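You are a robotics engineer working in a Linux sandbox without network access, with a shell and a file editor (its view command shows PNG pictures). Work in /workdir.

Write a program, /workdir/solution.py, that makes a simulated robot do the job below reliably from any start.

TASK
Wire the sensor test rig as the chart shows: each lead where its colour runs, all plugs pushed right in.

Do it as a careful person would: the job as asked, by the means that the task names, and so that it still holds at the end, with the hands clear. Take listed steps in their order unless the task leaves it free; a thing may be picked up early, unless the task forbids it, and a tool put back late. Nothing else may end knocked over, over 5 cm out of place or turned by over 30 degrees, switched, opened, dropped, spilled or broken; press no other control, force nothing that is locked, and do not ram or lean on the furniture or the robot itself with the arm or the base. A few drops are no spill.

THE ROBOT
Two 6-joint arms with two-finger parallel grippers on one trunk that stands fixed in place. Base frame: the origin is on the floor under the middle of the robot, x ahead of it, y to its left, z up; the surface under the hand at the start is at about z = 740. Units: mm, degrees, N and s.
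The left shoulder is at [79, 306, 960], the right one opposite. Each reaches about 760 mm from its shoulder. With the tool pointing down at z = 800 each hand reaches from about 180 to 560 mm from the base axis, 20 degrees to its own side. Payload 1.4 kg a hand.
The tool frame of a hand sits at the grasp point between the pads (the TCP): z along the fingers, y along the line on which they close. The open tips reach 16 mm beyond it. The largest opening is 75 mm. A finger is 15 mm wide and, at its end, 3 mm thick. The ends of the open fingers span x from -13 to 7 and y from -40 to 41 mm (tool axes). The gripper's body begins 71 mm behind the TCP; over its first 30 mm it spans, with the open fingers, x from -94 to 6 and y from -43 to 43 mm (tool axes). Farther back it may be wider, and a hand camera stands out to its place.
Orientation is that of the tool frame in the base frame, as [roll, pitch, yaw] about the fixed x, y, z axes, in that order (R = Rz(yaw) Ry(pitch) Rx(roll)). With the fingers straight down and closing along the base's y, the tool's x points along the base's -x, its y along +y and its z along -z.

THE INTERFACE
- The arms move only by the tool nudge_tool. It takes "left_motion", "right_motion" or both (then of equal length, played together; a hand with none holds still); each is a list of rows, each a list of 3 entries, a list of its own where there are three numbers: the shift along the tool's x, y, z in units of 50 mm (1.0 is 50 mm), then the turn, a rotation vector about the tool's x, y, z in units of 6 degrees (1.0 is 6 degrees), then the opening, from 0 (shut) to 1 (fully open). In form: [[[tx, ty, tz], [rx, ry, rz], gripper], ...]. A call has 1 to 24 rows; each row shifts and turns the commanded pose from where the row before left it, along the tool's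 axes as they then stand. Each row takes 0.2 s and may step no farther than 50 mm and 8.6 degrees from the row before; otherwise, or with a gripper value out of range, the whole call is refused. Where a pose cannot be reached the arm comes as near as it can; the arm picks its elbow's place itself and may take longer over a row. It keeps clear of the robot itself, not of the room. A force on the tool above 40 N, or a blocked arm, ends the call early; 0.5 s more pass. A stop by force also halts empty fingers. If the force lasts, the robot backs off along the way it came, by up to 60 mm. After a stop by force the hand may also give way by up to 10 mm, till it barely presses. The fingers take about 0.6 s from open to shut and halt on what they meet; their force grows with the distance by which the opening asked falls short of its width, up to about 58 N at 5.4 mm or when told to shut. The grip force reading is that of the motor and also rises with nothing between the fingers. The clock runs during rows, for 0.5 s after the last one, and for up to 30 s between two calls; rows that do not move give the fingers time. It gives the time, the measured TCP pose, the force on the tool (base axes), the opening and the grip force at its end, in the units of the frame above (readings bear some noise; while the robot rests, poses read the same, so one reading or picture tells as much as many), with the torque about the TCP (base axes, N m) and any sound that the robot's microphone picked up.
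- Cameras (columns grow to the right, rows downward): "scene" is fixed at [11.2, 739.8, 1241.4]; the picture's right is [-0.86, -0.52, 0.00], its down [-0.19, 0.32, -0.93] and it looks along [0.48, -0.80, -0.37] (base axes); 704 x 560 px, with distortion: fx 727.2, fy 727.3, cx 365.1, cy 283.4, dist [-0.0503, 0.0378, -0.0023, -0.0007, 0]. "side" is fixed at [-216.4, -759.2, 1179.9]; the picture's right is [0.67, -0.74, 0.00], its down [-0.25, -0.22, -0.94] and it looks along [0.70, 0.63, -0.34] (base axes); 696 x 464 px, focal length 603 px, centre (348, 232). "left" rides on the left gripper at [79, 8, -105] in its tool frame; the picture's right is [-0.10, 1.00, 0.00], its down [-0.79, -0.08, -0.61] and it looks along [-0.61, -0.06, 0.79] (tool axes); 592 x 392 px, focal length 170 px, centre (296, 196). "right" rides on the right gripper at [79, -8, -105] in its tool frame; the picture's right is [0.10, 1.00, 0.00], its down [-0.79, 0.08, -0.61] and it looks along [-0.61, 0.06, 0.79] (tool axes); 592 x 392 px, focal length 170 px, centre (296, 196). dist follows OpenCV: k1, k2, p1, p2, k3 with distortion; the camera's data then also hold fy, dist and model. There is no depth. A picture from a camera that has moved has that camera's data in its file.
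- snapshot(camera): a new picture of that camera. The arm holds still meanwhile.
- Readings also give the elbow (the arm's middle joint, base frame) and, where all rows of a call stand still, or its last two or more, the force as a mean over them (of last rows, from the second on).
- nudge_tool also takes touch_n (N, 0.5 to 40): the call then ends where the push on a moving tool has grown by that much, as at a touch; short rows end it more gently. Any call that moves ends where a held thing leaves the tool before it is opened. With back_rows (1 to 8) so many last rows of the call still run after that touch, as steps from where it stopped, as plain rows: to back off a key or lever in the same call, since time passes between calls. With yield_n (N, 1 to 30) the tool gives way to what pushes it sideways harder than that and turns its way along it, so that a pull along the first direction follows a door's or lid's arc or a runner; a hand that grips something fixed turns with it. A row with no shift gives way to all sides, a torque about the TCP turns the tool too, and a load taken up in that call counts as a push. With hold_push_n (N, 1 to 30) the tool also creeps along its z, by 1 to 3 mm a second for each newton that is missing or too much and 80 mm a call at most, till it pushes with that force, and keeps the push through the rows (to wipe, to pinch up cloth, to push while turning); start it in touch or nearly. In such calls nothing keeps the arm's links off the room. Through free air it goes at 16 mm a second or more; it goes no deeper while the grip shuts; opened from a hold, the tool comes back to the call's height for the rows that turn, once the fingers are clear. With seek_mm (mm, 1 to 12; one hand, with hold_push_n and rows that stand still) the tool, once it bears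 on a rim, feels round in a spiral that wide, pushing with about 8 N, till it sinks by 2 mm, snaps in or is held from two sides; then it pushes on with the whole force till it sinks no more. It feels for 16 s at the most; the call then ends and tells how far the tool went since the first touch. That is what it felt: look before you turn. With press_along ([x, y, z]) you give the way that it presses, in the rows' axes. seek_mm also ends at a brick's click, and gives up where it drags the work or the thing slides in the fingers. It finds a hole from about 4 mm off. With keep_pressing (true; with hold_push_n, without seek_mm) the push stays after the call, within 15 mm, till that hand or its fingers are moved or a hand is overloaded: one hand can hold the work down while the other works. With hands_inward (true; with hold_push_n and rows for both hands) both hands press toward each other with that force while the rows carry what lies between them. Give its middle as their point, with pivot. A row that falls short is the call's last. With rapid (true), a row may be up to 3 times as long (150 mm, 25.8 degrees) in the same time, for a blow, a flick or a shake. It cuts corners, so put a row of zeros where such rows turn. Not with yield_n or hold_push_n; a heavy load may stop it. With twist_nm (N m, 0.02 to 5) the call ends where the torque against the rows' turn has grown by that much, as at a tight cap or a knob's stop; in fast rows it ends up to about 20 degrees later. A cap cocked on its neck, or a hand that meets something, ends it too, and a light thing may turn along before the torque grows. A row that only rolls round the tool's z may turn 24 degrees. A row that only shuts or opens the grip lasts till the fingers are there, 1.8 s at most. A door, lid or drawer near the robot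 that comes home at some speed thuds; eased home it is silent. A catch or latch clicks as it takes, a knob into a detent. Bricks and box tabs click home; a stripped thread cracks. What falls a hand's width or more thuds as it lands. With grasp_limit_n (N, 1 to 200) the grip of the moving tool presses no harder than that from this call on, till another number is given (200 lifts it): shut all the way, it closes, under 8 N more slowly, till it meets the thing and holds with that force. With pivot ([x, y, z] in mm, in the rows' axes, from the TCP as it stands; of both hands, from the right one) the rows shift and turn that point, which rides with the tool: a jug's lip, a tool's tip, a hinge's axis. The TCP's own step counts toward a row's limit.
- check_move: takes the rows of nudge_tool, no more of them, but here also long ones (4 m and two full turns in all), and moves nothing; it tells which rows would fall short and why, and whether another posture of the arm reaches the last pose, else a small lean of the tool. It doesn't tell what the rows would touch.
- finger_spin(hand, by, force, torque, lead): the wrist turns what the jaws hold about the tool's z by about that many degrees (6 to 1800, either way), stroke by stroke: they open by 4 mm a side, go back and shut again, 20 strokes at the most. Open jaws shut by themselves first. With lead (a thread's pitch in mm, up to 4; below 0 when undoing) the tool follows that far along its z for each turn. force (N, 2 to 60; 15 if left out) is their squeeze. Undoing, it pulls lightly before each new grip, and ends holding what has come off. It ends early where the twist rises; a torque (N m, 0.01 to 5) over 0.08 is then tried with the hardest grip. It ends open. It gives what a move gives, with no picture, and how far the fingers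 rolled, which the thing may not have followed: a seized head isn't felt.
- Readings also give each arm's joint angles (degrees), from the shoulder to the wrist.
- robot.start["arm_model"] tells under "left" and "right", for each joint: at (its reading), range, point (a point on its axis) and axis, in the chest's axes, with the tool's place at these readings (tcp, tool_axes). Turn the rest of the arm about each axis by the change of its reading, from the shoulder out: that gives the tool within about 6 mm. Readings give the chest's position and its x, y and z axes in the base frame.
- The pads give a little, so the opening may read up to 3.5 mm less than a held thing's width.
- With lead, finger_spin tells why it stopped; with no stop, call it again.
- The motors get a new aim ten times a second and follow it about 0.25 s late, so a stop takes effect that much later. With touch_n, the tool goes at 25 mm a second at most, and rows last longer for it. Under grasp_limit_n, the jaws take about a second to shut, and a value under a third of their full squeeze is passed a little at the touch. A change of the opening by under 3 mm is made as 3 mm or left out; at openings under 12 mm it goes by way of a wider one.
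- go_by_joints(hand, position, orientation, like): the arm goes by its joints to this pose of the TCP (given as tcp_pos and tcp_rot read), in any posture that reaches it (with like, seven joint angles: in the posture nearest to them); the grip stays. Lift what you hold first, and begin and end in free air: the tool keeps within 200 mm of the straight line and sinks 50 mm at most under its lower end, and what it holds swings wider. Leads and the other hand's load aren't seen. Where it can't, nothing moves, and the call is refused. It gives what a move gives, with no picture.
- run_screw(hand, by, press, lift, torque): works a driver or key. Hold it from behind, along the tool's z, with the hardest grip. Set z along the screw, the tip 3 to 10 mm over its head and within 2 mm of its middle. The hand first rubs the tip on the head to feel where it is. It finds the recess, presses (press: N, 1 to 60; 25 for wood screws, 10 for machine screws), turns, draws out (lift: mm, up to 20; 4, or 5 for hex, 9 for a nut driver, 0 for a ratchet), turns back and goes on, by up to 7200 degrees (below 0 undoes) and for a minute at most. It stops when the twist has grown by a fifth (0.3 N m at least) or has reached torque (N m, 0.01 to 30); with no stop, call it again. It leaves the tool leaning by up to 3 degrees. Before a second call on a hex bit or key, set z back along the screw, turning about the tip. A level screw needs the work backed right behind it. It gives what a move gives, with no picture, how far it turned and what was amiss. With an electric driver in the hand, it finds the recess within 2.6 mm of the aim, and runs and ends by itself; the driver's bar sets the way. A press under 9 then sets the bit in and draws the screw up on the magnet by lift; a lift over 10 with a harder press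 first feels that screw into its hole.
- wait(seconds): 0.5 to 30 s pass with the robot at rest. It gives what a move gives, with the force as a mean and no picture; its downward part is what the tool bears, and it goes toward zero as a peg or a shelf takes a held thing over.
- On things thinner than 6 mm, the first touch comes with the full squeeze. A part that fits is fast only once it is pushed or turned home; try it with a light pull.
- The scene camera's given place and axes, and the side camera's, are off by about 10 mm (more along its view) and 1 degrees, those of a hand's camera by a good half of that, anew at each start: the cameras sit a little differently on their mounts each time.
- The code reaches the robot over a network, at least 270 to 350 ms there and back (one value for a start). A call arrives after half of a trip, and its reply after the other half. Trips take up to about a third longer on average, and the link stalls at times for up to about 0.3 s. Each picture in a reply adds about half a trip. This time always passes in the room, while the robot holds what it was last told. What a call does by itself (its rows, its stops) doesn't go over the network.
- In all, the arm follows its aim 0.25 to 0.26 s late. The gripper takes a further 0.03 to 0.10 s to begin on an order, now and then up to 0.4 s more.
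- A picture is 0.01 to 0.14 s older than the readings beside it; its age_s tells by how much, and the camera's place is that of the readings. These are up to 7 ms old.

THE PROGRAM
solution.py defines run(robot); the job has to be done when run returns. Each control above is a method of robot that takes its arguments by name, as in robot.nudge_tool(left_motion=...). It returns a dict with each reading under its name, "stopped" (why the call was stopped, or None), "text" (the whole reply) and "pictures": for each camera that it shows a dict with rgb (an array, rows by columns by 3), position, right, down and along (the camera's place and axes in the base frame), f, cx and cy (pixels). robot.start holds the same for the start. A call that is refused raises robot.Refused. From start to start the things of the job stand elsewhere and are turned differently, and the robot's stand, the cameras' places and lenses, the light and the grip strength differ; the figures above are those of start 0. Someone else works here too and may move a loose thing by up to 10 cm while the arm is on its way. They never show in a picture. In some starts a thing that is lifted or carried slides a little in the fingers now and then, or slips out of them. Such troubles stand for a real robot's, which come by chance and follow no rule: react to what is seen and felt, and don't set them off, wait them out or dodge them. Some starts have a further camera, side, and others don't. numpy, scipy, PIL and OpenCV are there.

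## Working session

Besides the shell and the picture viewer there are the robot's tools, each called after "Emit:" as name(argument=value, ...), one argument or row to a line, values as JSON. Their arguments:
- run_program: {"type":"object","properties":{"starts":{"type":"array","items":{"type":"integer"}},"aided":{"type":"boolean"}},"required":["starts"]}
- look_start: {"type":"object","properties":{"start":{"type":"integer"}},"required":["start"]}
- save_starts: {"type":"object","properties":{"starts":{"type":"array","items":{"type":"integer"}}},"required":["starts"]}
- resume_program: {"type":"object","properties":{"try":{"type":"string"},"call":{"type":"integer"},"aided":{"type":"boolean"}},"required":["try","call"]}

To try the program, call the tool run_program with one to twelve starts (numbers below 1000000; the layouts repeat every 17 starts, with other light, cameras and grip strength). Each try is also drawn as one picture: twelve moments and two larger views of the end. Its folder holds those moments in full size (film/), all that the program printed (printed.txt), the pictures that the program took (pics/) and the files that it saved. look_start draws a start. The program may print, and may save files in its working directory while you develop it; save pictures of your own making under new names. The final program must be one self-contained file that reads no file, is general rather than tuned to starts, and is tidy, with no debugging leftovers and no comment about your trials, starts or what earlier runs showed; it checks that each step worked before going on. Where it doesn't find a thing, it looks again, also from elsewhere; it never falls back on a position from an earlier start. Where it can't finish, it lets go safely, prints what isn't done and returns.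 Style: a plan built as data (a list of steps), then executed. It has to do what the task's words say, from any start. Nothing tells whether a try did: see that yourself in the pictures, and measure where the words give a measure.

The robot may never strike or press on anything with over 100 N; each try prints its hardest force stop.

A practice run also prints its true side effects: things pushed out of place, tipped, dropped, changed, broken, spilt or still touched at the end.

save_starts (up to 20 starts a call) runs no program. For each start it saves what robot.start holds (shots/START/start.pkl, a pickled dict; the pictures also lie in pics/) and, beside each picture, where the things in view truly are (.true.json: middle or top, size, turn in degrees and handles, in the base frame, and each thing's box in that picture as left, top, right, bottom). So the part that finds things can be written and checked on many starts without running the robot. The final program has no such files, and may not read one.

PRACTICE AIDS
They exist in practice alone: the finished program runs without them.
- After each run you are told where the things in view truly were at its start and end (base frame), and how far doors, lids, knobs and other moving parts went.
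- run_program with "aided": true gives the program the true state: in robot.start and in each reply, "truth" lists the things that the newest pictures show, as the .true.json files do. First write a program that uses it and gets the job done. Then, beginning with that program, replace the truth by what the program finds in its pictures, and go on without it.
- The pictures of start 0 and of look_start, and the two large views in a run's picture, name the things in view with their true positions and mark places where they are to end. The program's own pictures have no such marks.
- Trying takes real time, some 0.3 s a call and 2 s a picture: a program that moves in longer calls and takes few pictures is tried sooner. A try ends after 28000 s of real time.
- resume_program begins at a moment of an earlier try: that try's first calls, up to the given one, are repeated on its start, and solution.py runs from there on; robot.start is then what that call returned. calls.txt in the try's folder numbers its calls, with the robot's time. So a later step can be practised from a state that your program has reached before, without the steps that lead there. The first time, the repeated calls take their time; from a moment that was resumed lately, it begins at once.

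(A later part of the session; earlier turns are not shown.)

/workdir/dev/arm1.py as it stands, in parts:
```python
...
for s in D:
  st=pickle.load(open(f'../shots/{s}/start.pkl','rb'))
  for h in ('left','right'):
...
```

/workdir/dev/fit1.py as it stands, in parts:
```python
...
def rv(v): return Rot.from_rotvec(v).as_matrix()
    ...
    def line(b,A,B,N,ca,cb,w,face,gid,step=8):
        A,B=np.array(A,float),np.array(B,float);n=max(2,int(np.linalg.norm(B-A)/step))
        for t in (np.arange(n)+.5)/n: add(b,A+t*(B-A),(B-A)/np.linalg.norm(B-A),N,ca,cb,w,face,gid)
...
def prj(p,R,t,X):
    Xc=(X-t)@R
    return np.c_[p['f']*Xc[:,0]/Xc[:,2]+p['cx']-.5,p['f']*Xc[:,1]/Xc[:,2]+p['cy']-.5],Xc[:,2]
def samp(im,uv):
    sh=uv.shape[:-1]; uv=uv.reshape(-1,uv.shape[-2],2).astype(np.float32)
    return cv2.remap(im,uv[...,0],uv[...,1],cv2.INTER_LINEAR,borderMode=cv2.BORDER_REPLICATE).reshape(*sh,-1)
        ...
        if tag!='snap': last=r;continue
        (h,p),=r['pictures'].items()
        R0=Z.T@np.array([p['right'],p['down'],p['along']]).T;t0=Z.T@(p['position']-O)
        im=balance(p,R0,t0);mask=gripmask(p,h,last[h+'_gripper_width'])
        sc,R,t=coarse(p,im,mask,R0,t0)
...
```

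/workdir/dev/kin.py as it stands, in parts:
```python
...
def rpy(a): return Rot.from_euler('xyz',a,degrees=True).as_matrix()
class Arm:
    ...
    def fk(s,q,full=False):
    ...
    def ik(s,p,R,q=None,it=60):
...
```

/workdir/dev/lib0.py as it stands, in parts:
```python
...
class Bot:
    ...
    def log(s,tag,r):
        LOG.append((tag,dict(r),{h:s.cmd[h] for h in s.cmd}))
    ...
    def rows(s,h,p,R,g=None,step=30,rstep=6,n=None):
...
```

```bash
cd /workdir/dev; cat > fr1.py <<'E'
from kin import *
import matplotlib; matplotlib.use('Agg')
E
python3 -c "import matplotlib" ; cat > fr1.py <<'E'
from kin import *
np.set_printoptions(suppress=True,linewidth=200,precision=2)
for s in (2,4,16):
  L=pickle.load(open(f'../runs/003_start{s}/log.pkl','rb'));st=L[0][1]
  for h in ('left','right'):
    A=Arm(st,h);rows=[];qp=None;cp=None
    for tag,r,c in L:
        if tag=='snap': continue
        if cp is not None and np.allclose(cp,c[h][0]): continue
        cp=c[h][0]
        q=np.array(r[h+'_joint angles'])[A.idx];p=np.array(r[h+'_tcp_pos']);R=rpy(r[h+'_tcp_rot'])
        q,_=A.ik(p,R,q)
        qc,_=A.ik(*c[h],q);p0,R0,P,X=A.fk(q,True);J=np.r_[np.cross(X,p0-P).T/1000,X.T]
        tau=-J.T@np.r_[r[h+'_contact_force'],r[h+'_moment']]
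        if qp is not None: rows.append(np.r_[qc-qp,qc-q,tau])
        qp=qc
    a=np.array(rows);print(s,h)
    for j in range(6):
        d,l,t=a[:,j],a[:,6+j],a[:,12+j]
        k=np.polyfit(np.radians(l),t,1);up=d>2;dn=d<-2
        print('  j',j,'up %.2f+-%.2f dn %.2f+-%.2f'%(l[up].mean(),l[up].std(),l[dn].mean(),l[dn].std()),'K %.0f t0 %.2f res %.2f'%(k[0],k[1],(t-np.polyval(k,np.radians(l))).std()),'tau up %.2f dn %.2f'%(t[up].mean(),t[dn].mean()))
    if s==2 and h=='left': print(a[:24,:12])
E
python3 fr1.py
```

```text
2 left
  j 0 up 0.26+-0.25 dn -0.32+-0.12 K 23 t0 0.19 res 0.31 tau up 0.48 dn -0.08
  j 1 up 0.77+-0.31 dn -0.57+-0.44 K 9 t0 -0.06 res 0.67 tau up 0.07 dn -0.27
  j 2 up 0.21+-0.46 dn -0.84+-0.45 K 88 t0 -0.01 res 0.86 tau up 0.70 dn -1.81
  j 3 up 0.35+-0.34 dn -0.51+-0.43 K -17 t0 -0.18 res 0.75 tau up -0.31 dn -0.02
  j 4 up 0.54+-0.18 dn -0.33+-0.18 K 4 t0 -0.11 res 0.14 tau up -0.10 dn -0.15
  j 5 up 0.42+-0.21 dn -0.44+-0.28 K 7 t0 0.05 res 0.09 tau up 0.15 dn -0.05
[[ 11.46 -22.49  26.   -26.43  -9.46  12.98   0.41  -0.84   0.81  -0.42  -0.25   0.53]
 [ 15.3    9.37  12.96 -28.68   5.88  14.24   0.29   0.02   0.68  -0.34   0.58   0.4 ]
 [  0.     7.66   8.66 -16.32  -0.     0.     0.09   0.92   0.57  -1.03   0.49   0.23]
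 [  1.89  21.16 -19.02  -2.25   2.65   4.61   0.05   0.97  -0.76  -0.31   0.18   0.49]
 [ -2.36 -25.61  23.25   2.5   -2.89  -5.01  -0.4   -0.41   0.3    0.45  -0.42  -0.45]
 [ 18.2   -2.06 -13.93  16.42   9.06  15.81   0.29  -0.21  -0.92   0.89   0.34   0.48]
 [ -7.67   6.41   9.83 -16.72  -3.8   -6.68  -0.42   0.71  -0.04  -0.32  -0.54  -0.35]
 [ -0.13  21.43 -19.5   -1.42   3.94   6.92  -0.38   0.96  -1.35   0.51   0.64   0.44]
 [  0.51 -25.89  23.72   1.67  -3.75  -6.6   -0.03  -0.78   0.63   0.41  -0.54  -0.71]
 [ 19.36   6.11 -19.93  27.65  10.33  33.24  -0.13   0.24  -0.34   0.27   0.43   0.15]
 [  0.36   2.97  14.86 -29.44  -0.76 -15.84  -0.23   0.36   0.45  -0.44  -0.17  -0.64]
 [ -0.     4.87   2.29  -7.16   0.    -0.    -0.13   0.51   0.31  -0.58  -0.22  -0.66]
 [  0.93  -6.71  -0.32   7.2    0.43   0.85   0.52  -0.54  -0.07   0.39   0.26   0.23]
 [  7.02   5.79 -20.74  25.77  -3.1    5.94   0.5    1.01  -0.94   0.12  -0.13   0.54]
 [  1.92   1.7   11.74 -22.19   7.1    2.32   0.19   0.68   0.36  -0.44   0.58   0.33]
 [  0.     4.34   2.13  -6.47  -0.     0.     0.07   0.69  -0.03  -0.33   0.55   0.15]
 [  1.14  -5.88  -0.3    6.48   0.48   1.08   0.48  -0.56  -0.27   0.69   0.76   0.82]
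 [  4.32   2.32 -16.32  20.84  -2.18   5.75   0.7    0.97  -1.53   1.01  -0.     0.96]
 [  0.53   4.05   7.96 -17.43   4.19  -1.12   0.39   0.88  -0.17  -0.24   0.78  -0.21]
 [  0.     3.93   2.03  -5.97  -0.     0.     0.21   1.02  -0.53  -0.3    0.74  -0.28]
 [  1.2   -5.28  -0.3    5.96   0.48   1.17   0.31  -0.19  -0.9    0.22   0.88   0.42]
 [ 10.18  11.25 -27.39  27.3    5.09  24.91   0.19   1.18  -1.17   0.42   0.65   0.29]
 [ -1.5    1.77   8.2  -18.02  -1.86 -16.27  -0.46   0.79   0.47  -0.9   -0.25  -0.6 ]
 [  0.     3.14   1.9   -5.04   0.     0.    -0.5    0.65   0.8   -1.31  -0.29  -0.64]]
2 right
  j 0 up 0.30+-0.23 dn -0.14+-0.36 K 20 t0 -0.00 res 0.33 tau up 0.35 dn -0.32
  j 1 up 0.63+-0.29 dn -0.50+-0.43 K 12 t0 -0.01 res 0.61 tau up 0.22 dn -0.27
  j 2 up 0.44+-0.44 dn -0.72+-0.27 K 102 t0 -0.18 res 0.89 tau up 0.67 dn -1.78
  j 3 up 0.15+-0.34 dn -0.37+-0.58 K -36 t0 -0.10 res 0.84 tau up -0.01 dn -0.00
  j 4 up 0.60+-0.25 dn -0.40+-0.17 K -2 t0 0.02 res 0.15 tau up -0.05 dn 0.08
  j 5 up 0.39+-0.20 dn -0.25+-0.30 K 8 t0 -0.00 res 0.13 tau up 0.14 dn -0.07
4 left
  j 0 up 0.33+-0.19 dn -0.17+-0.16 K 45 t0 -0.05 res 0.31 tau up 0.33 dn -0.27
  j 1 up 0.63+-0.28 dn -0.64+-0.74 K 9 t0 -0.04 res 0.76 tau up 0.17 dn -0.31
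  j 2 up 0.33+-0.56 dn -0.86+-0.29 K 91 t0 -0.32 res 0.85 tau up 0.81 dn -2.00
  j 3 up 0.55+-0.41 dn -0.45+-0.40 K -24 t0 -0.22 res 0.86 tau up -0.51 dn 0.02
  j 4 up 0.58+-0.19 dn -0.38+-0.12 K -8 t0 0.01 res 0.13 tau up -0.11 dn 0.04
  j 5 up 0.54+-0.22 dn -0.39+-0.17 K 14 t0 0.02 res 0.12 tau up 0.19 dn -0.12
4 right
  j 0 up 0.21+-0.11 dn -0.41+-0.19 K 27 t0 0.05 res 0.35 tau up 0.39 dn -0.27
  j 1 up 0.73+-0.23 dn -0.55+-0.42 K 28 t0 -0.16 res 0.71 tau up 0.28 dn -0.45
  j 2 up 0.17+-0.35 dn -0.69+-0.38 K 79 t0 -0.12 res 1.18 tau up 0.40 dn -1.70
  j 3 up 0.57+-0.44 dn -0.50+-0.35 K 7 t0 -0.18 res 0.82 tau up -0.11 dn -0.08
  j 4 up 0.38+-0.15 dn -0.57+-0.18 K -8 t0 -0.02 res 0.15 tau up -0.17 dn 0.17
  j 5 up 0.34+-0.24 dn -0.43+-0.19 K 9 t0 0.01 res 0.13 tau up 0.20 dn -0.10
16 left
  j 0 up 0.22+-0.11 dn -0.33+-0.06 K 41 t0 0.05 res 0.39 tau up 0.42 dn -0.18
  j 1 up 0.73+-0.24 dn -0.88+-0.54 K 0 t0 -0.10 res 0.83 tau up -0.03 dn -0.18
  j 2 up 0.28+-0.48 dn -0.83+-0.34 K 129 t0 -0.21 res 0.97 tau up 0.27 dn -2.28
  j 3 up 0.50+-0.32 dn -0.44+-0.44 K -32 t0 -0.21 res 1.10 tau up -0.48 dn 0.02
  j 4 up 0.53+-0.17 dn -0.30+-0.14 K -0 t0 -0.05 res 0.17 tau up -0.12 dn -0.06
  j 5 up 0.45+-0.14 dn -0.36+-0.15 K 7 t0 0.01 res 0.14 tau up 0.15 dn -0.08
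16 right
  j 0 up 0.24+-0.20 dn -0.21+-0.08 K 20 t0 0.06 res 0.40 tau up 0.40 dn -0.29
  j 1 up 0.75+-0.15 dn -0.73+-0.52 K 9 t0 -0.08 res 0.85 tau up 0.22 dn -0.28
  j 2 up 0.31+-0.47 dn -0.88+-0.24 K 122 t0 -0.06 res 0.94 tau up 0.91 dn -2.27
  j 3 up 0.57+-0.23 dn -0.36+-0.30 K -26 t0 -0.13 res 1.05 tau up -0.39 dn 0.10
  j 4 up 0.41+-0.12 dn -0.43+-0.11 K -9 t0 -0.01 res 0.12 tau up -0.13 dn 0.11
  j 5 up 0.47+-0.18 dn -0.40+-0.19 K 8 t0 0.01 res 0.14 tau up 0.16 dn -0.10Traceback (most recent call last):
  File "<string>", line 1, in <module>
    import matplotlib
ModuleNotFoundError: No module named 'matplotlib'
```

```bash
cd /workdir/dev; python3 - <<'E'
from fit1 import *
D=pickle.load(open('fits2.pkl','rb'))
out=[]
def boxw(v,img,c,x0,x1,h,sc,o,col):
    X=np.array([[x,c+y,6.5+z] for x in (x0,x1) for y in(-h,h) for z in(-h,h)],float)
    uv=(prj(v['p'],v['R'],v['t'],X)[0]-o+.5)*sc-.5
    for a in range(8):
        for b in (1,2,4):
            if a<a^b: cv2.line(img,tuple((uv[a]*16).astype(int)),tuple((uv[a^b]*16).astype(int)),col,1,cv2.LINE_AA,4)
for s in (4,16):
  for k,c in ((0,375),(2,295),(6,335),(3,335)):
    v=D[s][k];u=prj(v['p'],v['R'],v['t'],np.array([[17.,c,6.5]]))[0][0].astype(int);o=u-[24,20];sc=10
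    img=cv2.resize(v['p']['rgb'][o[1]:o[1]+40,o[0]:o[0]+48],None,fx=sc,fy=sc,interpolation=cv2.INTER_CUBIC)
    boxw(v,img,c,0.5,30.5,6.5,sc,o,(0,255,0));boxw(v,img,c,30.5,43.5,1.5,sc,o,(0,255,255));boxw(v,img,c,-9.5,.5,3,sc,o,(0,255,255))
    out.append(img)
from PIL import Image
a=np.array(Image.open('../shots/11/pics/000_scene.png').convert('RGB'))[370:470,430:590];b=np.array(Image.open('../shots/13/pics/000_scene.png').convert('RGB'))[355:455,200:360]
cv2.imwrite('../pics/z.png',np.vstack([np.hstack(out[:4]),np.hstack(out[4:]),cv2.resize(np.hstack([a,b]),None,fx=6,fy=6,interpolation=cv2.INTER_CUBIC)])[...,::-1])
E
```

```text
(no output)
```

View /workdir/pics/z.png

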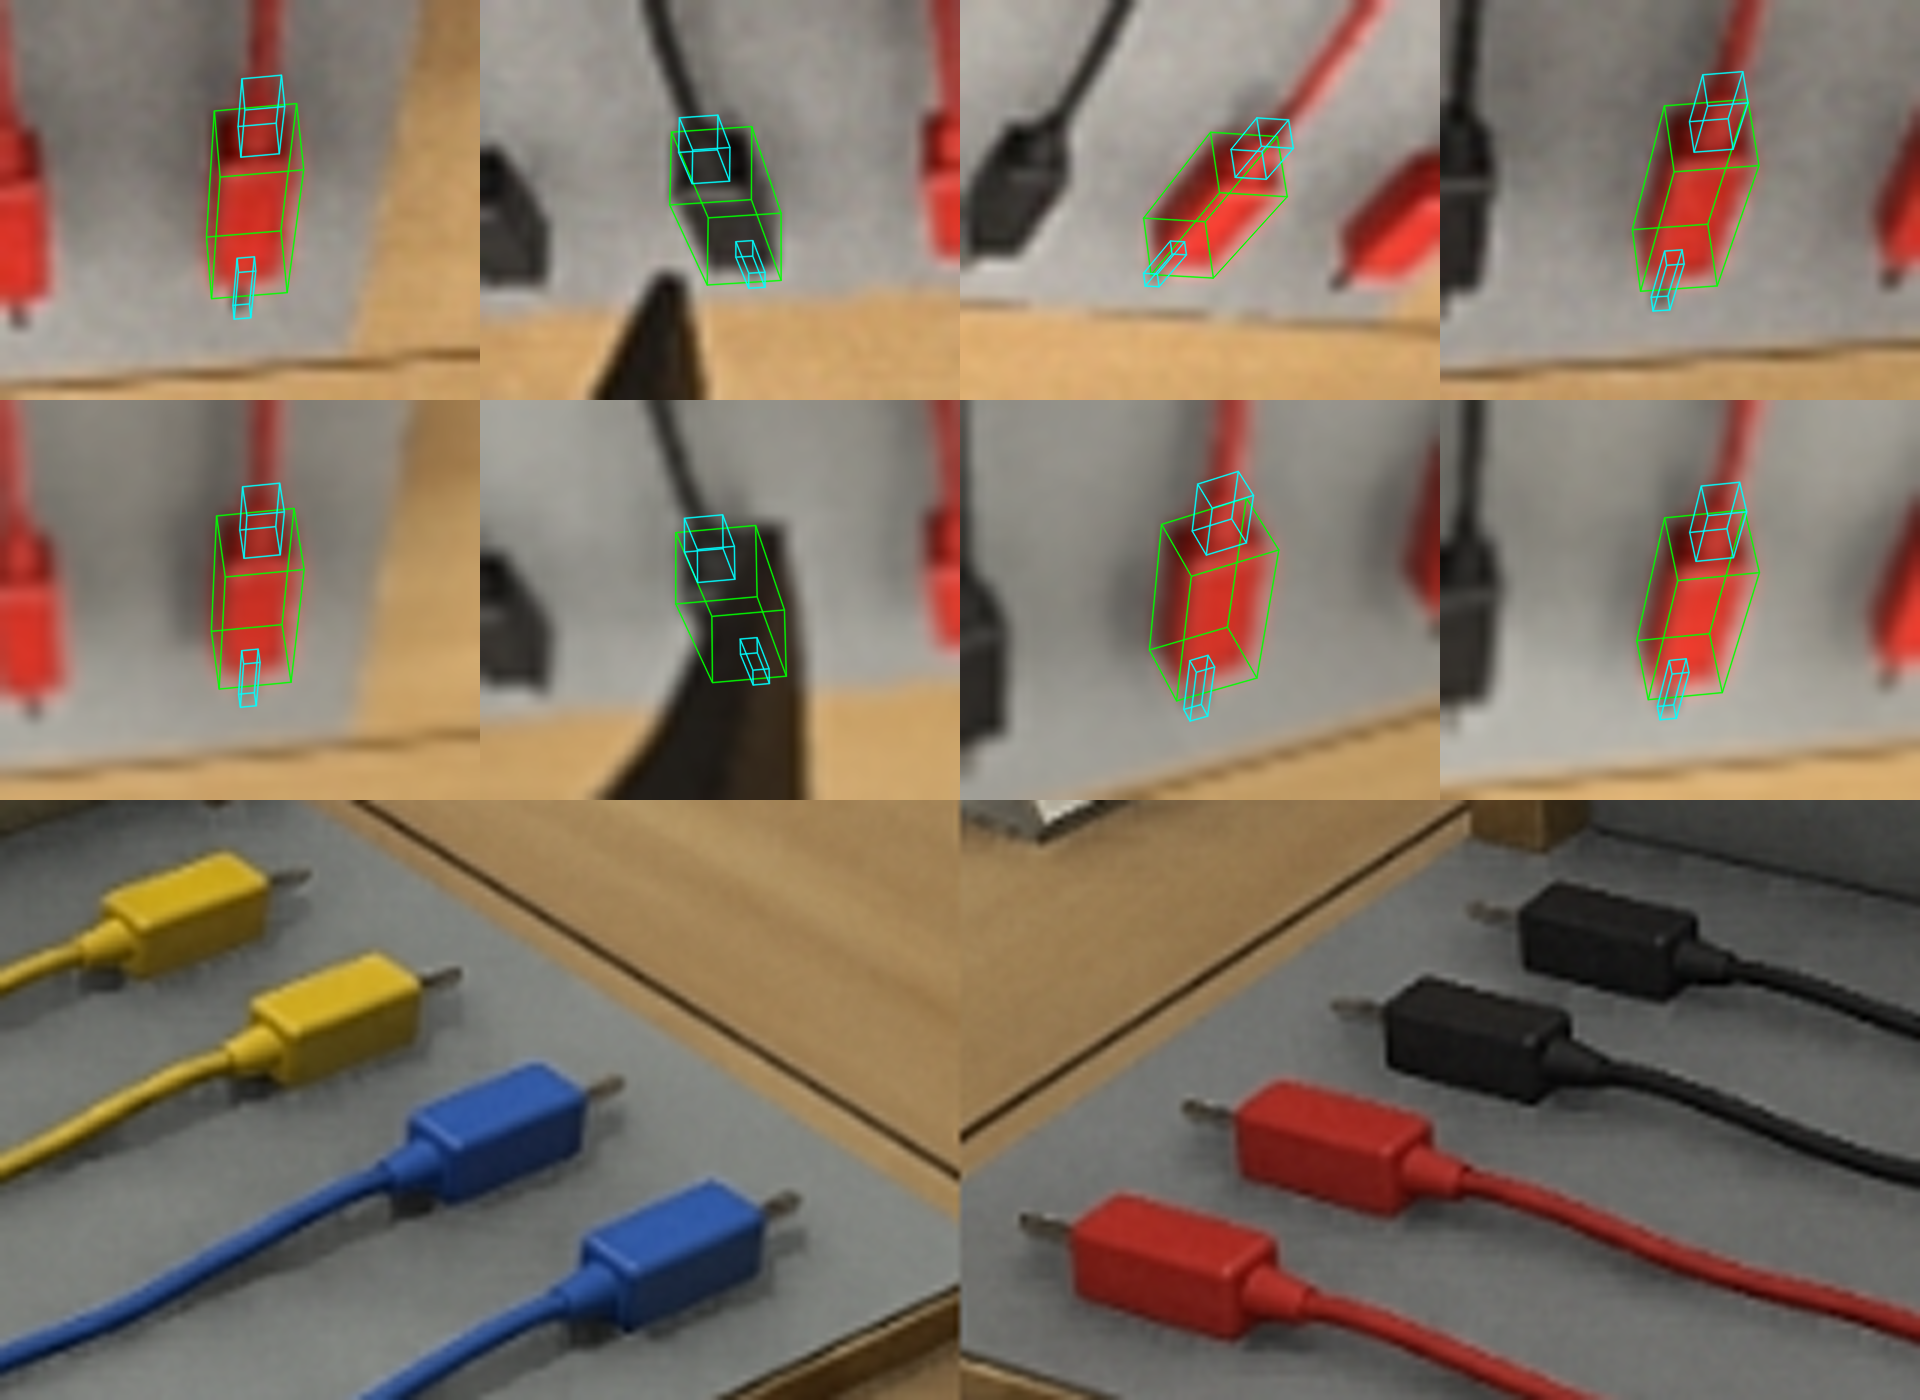

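```bash
cd /workdir/dev; cat > fin1.py <<'E'
from fit1 import *
from kin import rpy
np.set_printoptions(suppress=True,linewidth=200,precision=2)
V=[]
def mount(p,r,h):
    R=rpy(r[h+'_tcp_rot']);return R.T@np.array([p['right'],p['down'],p['along']]).T,R.T@(p['position']-np.array(r[h+'_tcp_pos']))
for s in range(17):
    st=pickle.load(open(f'../shots/{s}/start.pkl','rb'))
    for h in ('left','right'): V.append(dict(key=(s,h),p=st['pictures'][h],w=st[h+'_gripper_width'],m=mount(st['pictures'][h],st,h)))
D=pickle.load(open('fits2.pkl','rb'))
for s in D:
    for h in ('left','right'):
        vs=[v for v in D[s] if v['h']==h]
        for v in vs[:6]+vs[-1:]: V.append(dict(key=(s,h),p=v['p'],w=v['last'][h+'_gripper_width'],m=mount(v['p'],v['last'],h)))
NOM={}
for h in ('left','right'):
    ms=[v['m'] for v in V if v['key'][1]==h];NOM[h]=(Rot.from_matrix([m[0] for m in ms]).mean().as_matrix(),np.mean([m[1] for m in ms],0));print(h,np.round(NOM[h][0].T,4).tolist(),NOM[h][1],np.std([m[1] for m in ms],0))
def pts(a,w):
    xb,zt,t0,z1,t1,t2,x0,x1,x2,x3=a
    out=[];
    for k in (1,-1):
        Y=lambda t:k*(w/2+t)
        segs=[((xb,Y(t0),zt),(xb,Y(t1),z1),(0,k,0),8),((xb,Y(t1),z1),(xb,Y(t2),-40),(0,k,0),14),((xb,Y(t0*.3),zt),(xb,Y(t0*.7),zt),(0,0,1),2),
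              ((x0,Y(0),12),(x1,Y(0),0),(0,-k,0),5),((x1,Y(0),0),(x2,Y(0),-20),(0,-k,0),6),((x2,Y(0),-20),(x3,Y(0),-40),(0,-k,0),6)]
        for g,(A,B,N,n) in enumerate(segs):
            A,B=np.array(A),np.array(B)
            for t in .1+.8*(np.arange(n)+.5)/n: out.append(np.r_[A+t*(B-A),(B-A)/np.linalg.norm(B-A),N,g])
    return np.array(out)
def cam(key,x):
    R,t=NOM[key[1]];return rv(np.radians(x[3:6]))@R,t+x[:3]
def find(v,a,x,rng):
    S=pts(a,v['w']);R,t=cam(v['key'],x);p=v['p']
    uv=prj(p,R,t,S[:,:3])[0];tv=prj(p,R,t,S[:,:3]+S[:,3:6])[0]-uv;nv=prj(p,R,t,S[:,:3]+S[:,6:9])[0]-uv
    n=np.c_[tv[:,1],-tv[:,0]];n/=np.linalg.norm(n,axis=1)[:,None];n*=np.sign((n*nv).sum(1))[:,None]
    s=np.arange(-rng-1,rng+1.01,.5);pr=samp(p['rgb'].astype(np.float32),uv[:,None]+s[None,:,None]*n[:,None]).mean(-1)
    g=pr[:,4:]-pr[:,:-4];s=s[2:-2];g=g*(pr[:,:-4]<90)
    k=(g*np.exp(-.5*(s/rng)**2)).argmax(1).clip(1,len(s)-2);r=np.arange(len(S))
    A,b,c=g[r,k-1],g[r,k],g[r,k+1];off=s[k]+.5*np.clip(.5*(A-c)/np.minimum(A-2*b+c,-1e-6),-1,1)
    i=np.flatnonzero((b>20)&(b>=A)&(b>=c));return i,(uv+off[:,None]*n)[i],n[i]
keys=sorted({v['key'] for v in V});X={k:np.zeros(7) for k in keys}
a=np.array([5,10,2,-12,8,25,-6,-12,-25,-45.]);a0=a.copy()
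def res(v,o,a,x):
    i,q,n=o;R,t=cam(v['key'],x);return ((prj(v['p'],R,t,pts(a,v['w'])[i,:3])[0]-q)*n).sum(1)+x[6]
sig=np.array([3,3,3,.4,.4,.4,.3])
for rng in (10,10,8,6,5,4,3,2,2,2):
    O=[find(v,a,X[v['key']],rng) for v in V]
    for it in range(2):
        N=10+7*len(keys);H=np.zeros((N,N));g=np.zeros(N)
        H[:10,:10]+=np.eye(10)*.01;g[:10]-=.01*(a-a0)
        for k in keys:
            j=10+7*keys.index(k);H[j:j+7,j:j+7]+=np.diag(1/sig**2);g[j:j+7]-=X[k]/sig**2
        rs=[]
        for v,o in zip(V,O):
            x=X[v['key']];r=res(v,o,a,x);j=10+7*keys.index(v['key']);ix=np.r_[:10,j:j+7]
            J=np.array([(res(v,o,a+e[:10],x+e[10:])-r)/.01 for e in np.eye(17)*.01]).T;w=2/(1+(r/(rng*.25))**2)
            H[np.ix_(ix,ix)]+=J.T@(w[:,None]*J);g[ix]-=J.T@(w*r);rs.append(r)
        d=np.linalg.solve(H,g);a=a+d[:10]
        for n,k in enumerate(keys): X[k]=X[k]+d[10+7*n:17+7*n]
    print(rng,a,np.median(abs(np.concatenate(rs))))
print(np.array([X[k] for k in keys]).mean(0),np.array([X[k] for k in keys]).std(0))
for k in keys:
    if k[0] in D: print(k,X[k])
out=[]
for v in V[4:6]+V[34:35]+V[-2:-1]:
    R,t=cam(v['key'],X[v['key']]);im=cv2.resize((255*(v['p']['rgb'][160:280,186:406]/255.)**.6).astype(np.uint8),None,fx=4,fy=4,interpolation=cv2.INTER_CUBIC)
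    for u in (prj(v['p'],R,t,pts(a,v['w'])[:,:3])[0]-[186,160]+.5)*4-.5: cv2.circle(im,tuple(u.round().astype(int)),1,(0,255,0),-1)
    out.append(im)
cv2.imwrite('../pics/z.png',np.vstack([np.hstack(out[:2]),np.hstack(out[2:])])[...,::-1])
E
time python3 fin1.py
```

```text
left [[-0.0969, 0.9953, -0.0005], [-0.787, -0.0769, -0.6121], [-0.6093, -0.0589, 0.7908]] [  79.38    7.91 -104.48] [0.79 0.94 0.33]
right [[0.0977, 0.9952, -0.0004], [-0.7871, 0.077, -0.612], [-0.6091, 0.0601, 0.7908]] [  78.84   -7.74 -104.26] [1.04 0.64 0.84]
10 [  8.19  10.06   2.67 -13.63   7.26  17.71  -8.38 -18.58 -31.14 -43.  ] 0.3300312516277665
10 [  7.84  13.     2.86 -13.76   7.64  18.55  -9.45 -18.92 -30.06 -42.72] 0.1887565152421618
8 [  7.63  13.81   2.81 -13.57   7.64  18.64  -8.95 -18.81 -30.02 -42.56] 0.156536922888596
6 [  7.49  14.11   2.8  -13.19   7.58  18.73  -8.62 -18.69 -29.9  -42.56] 0.1527880481269172
5 [  7.44  14.2    2.79 -13.1    7.57  18.78  -8.55 -18.52 -29.88 -42.62] 0.1495962132208028
4 [  7.34  14.17   2.74 -13.08   7.56  18.78  -8.14 -18.22 -29.7  -42.63] 0.14420485588287818
3 [  7.3   14.12   2.69 -12.95   7.47  18.75  -7.81 -17.87 -29.51 -42.73] 0.13780435258870738
2 [  7.25  13.93   2.6  -12.94   7.35  18.7   -7.3  -17.3  -29.25 -43.  ] 0.10790276829333245
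2 [  7.22  13.96   2.59 -12.91   7.36  18.74  -7.34 -17.23 -29.14 -43.23] 0.10642253166582089
2 [  7.2   13.98   2.6  -12.9    7.37  18.74  -7.31 -17.25 -29.13 -43.37] 0.10687557365299888
[ 0.02 -0.72 -0.12  0.07  0.02 -0.01 -0.16] [4.   3.16 4.16 0.27 0.16 0.23 0.15]
(2, 'left') [ 4.97 -6.55  4.86  0.32 -0.27 -0.12 -0.49]
(2, 'right') [-0.67 -1.67 -1.59  1.    0.25  0.5  -0.5 ]
(4, 'left') [-2.74 -0.97  1.34 -0.    0.12 -0.59 -0.32]
(4, 'right') [-6.44  0.77  2.33 -0.27  0.03 -0.18 -0.23]
(16, 'left') [-2.29 -3.43 -0.06 -0.26  0.15 -0.36 -0.49]
(16, 'right') [10.68 -3.95 -9.25  0.04  0.19 -0.3  -0.39]
real	0m34.683s
user	0m34.097s
sys	0m0.644s
```

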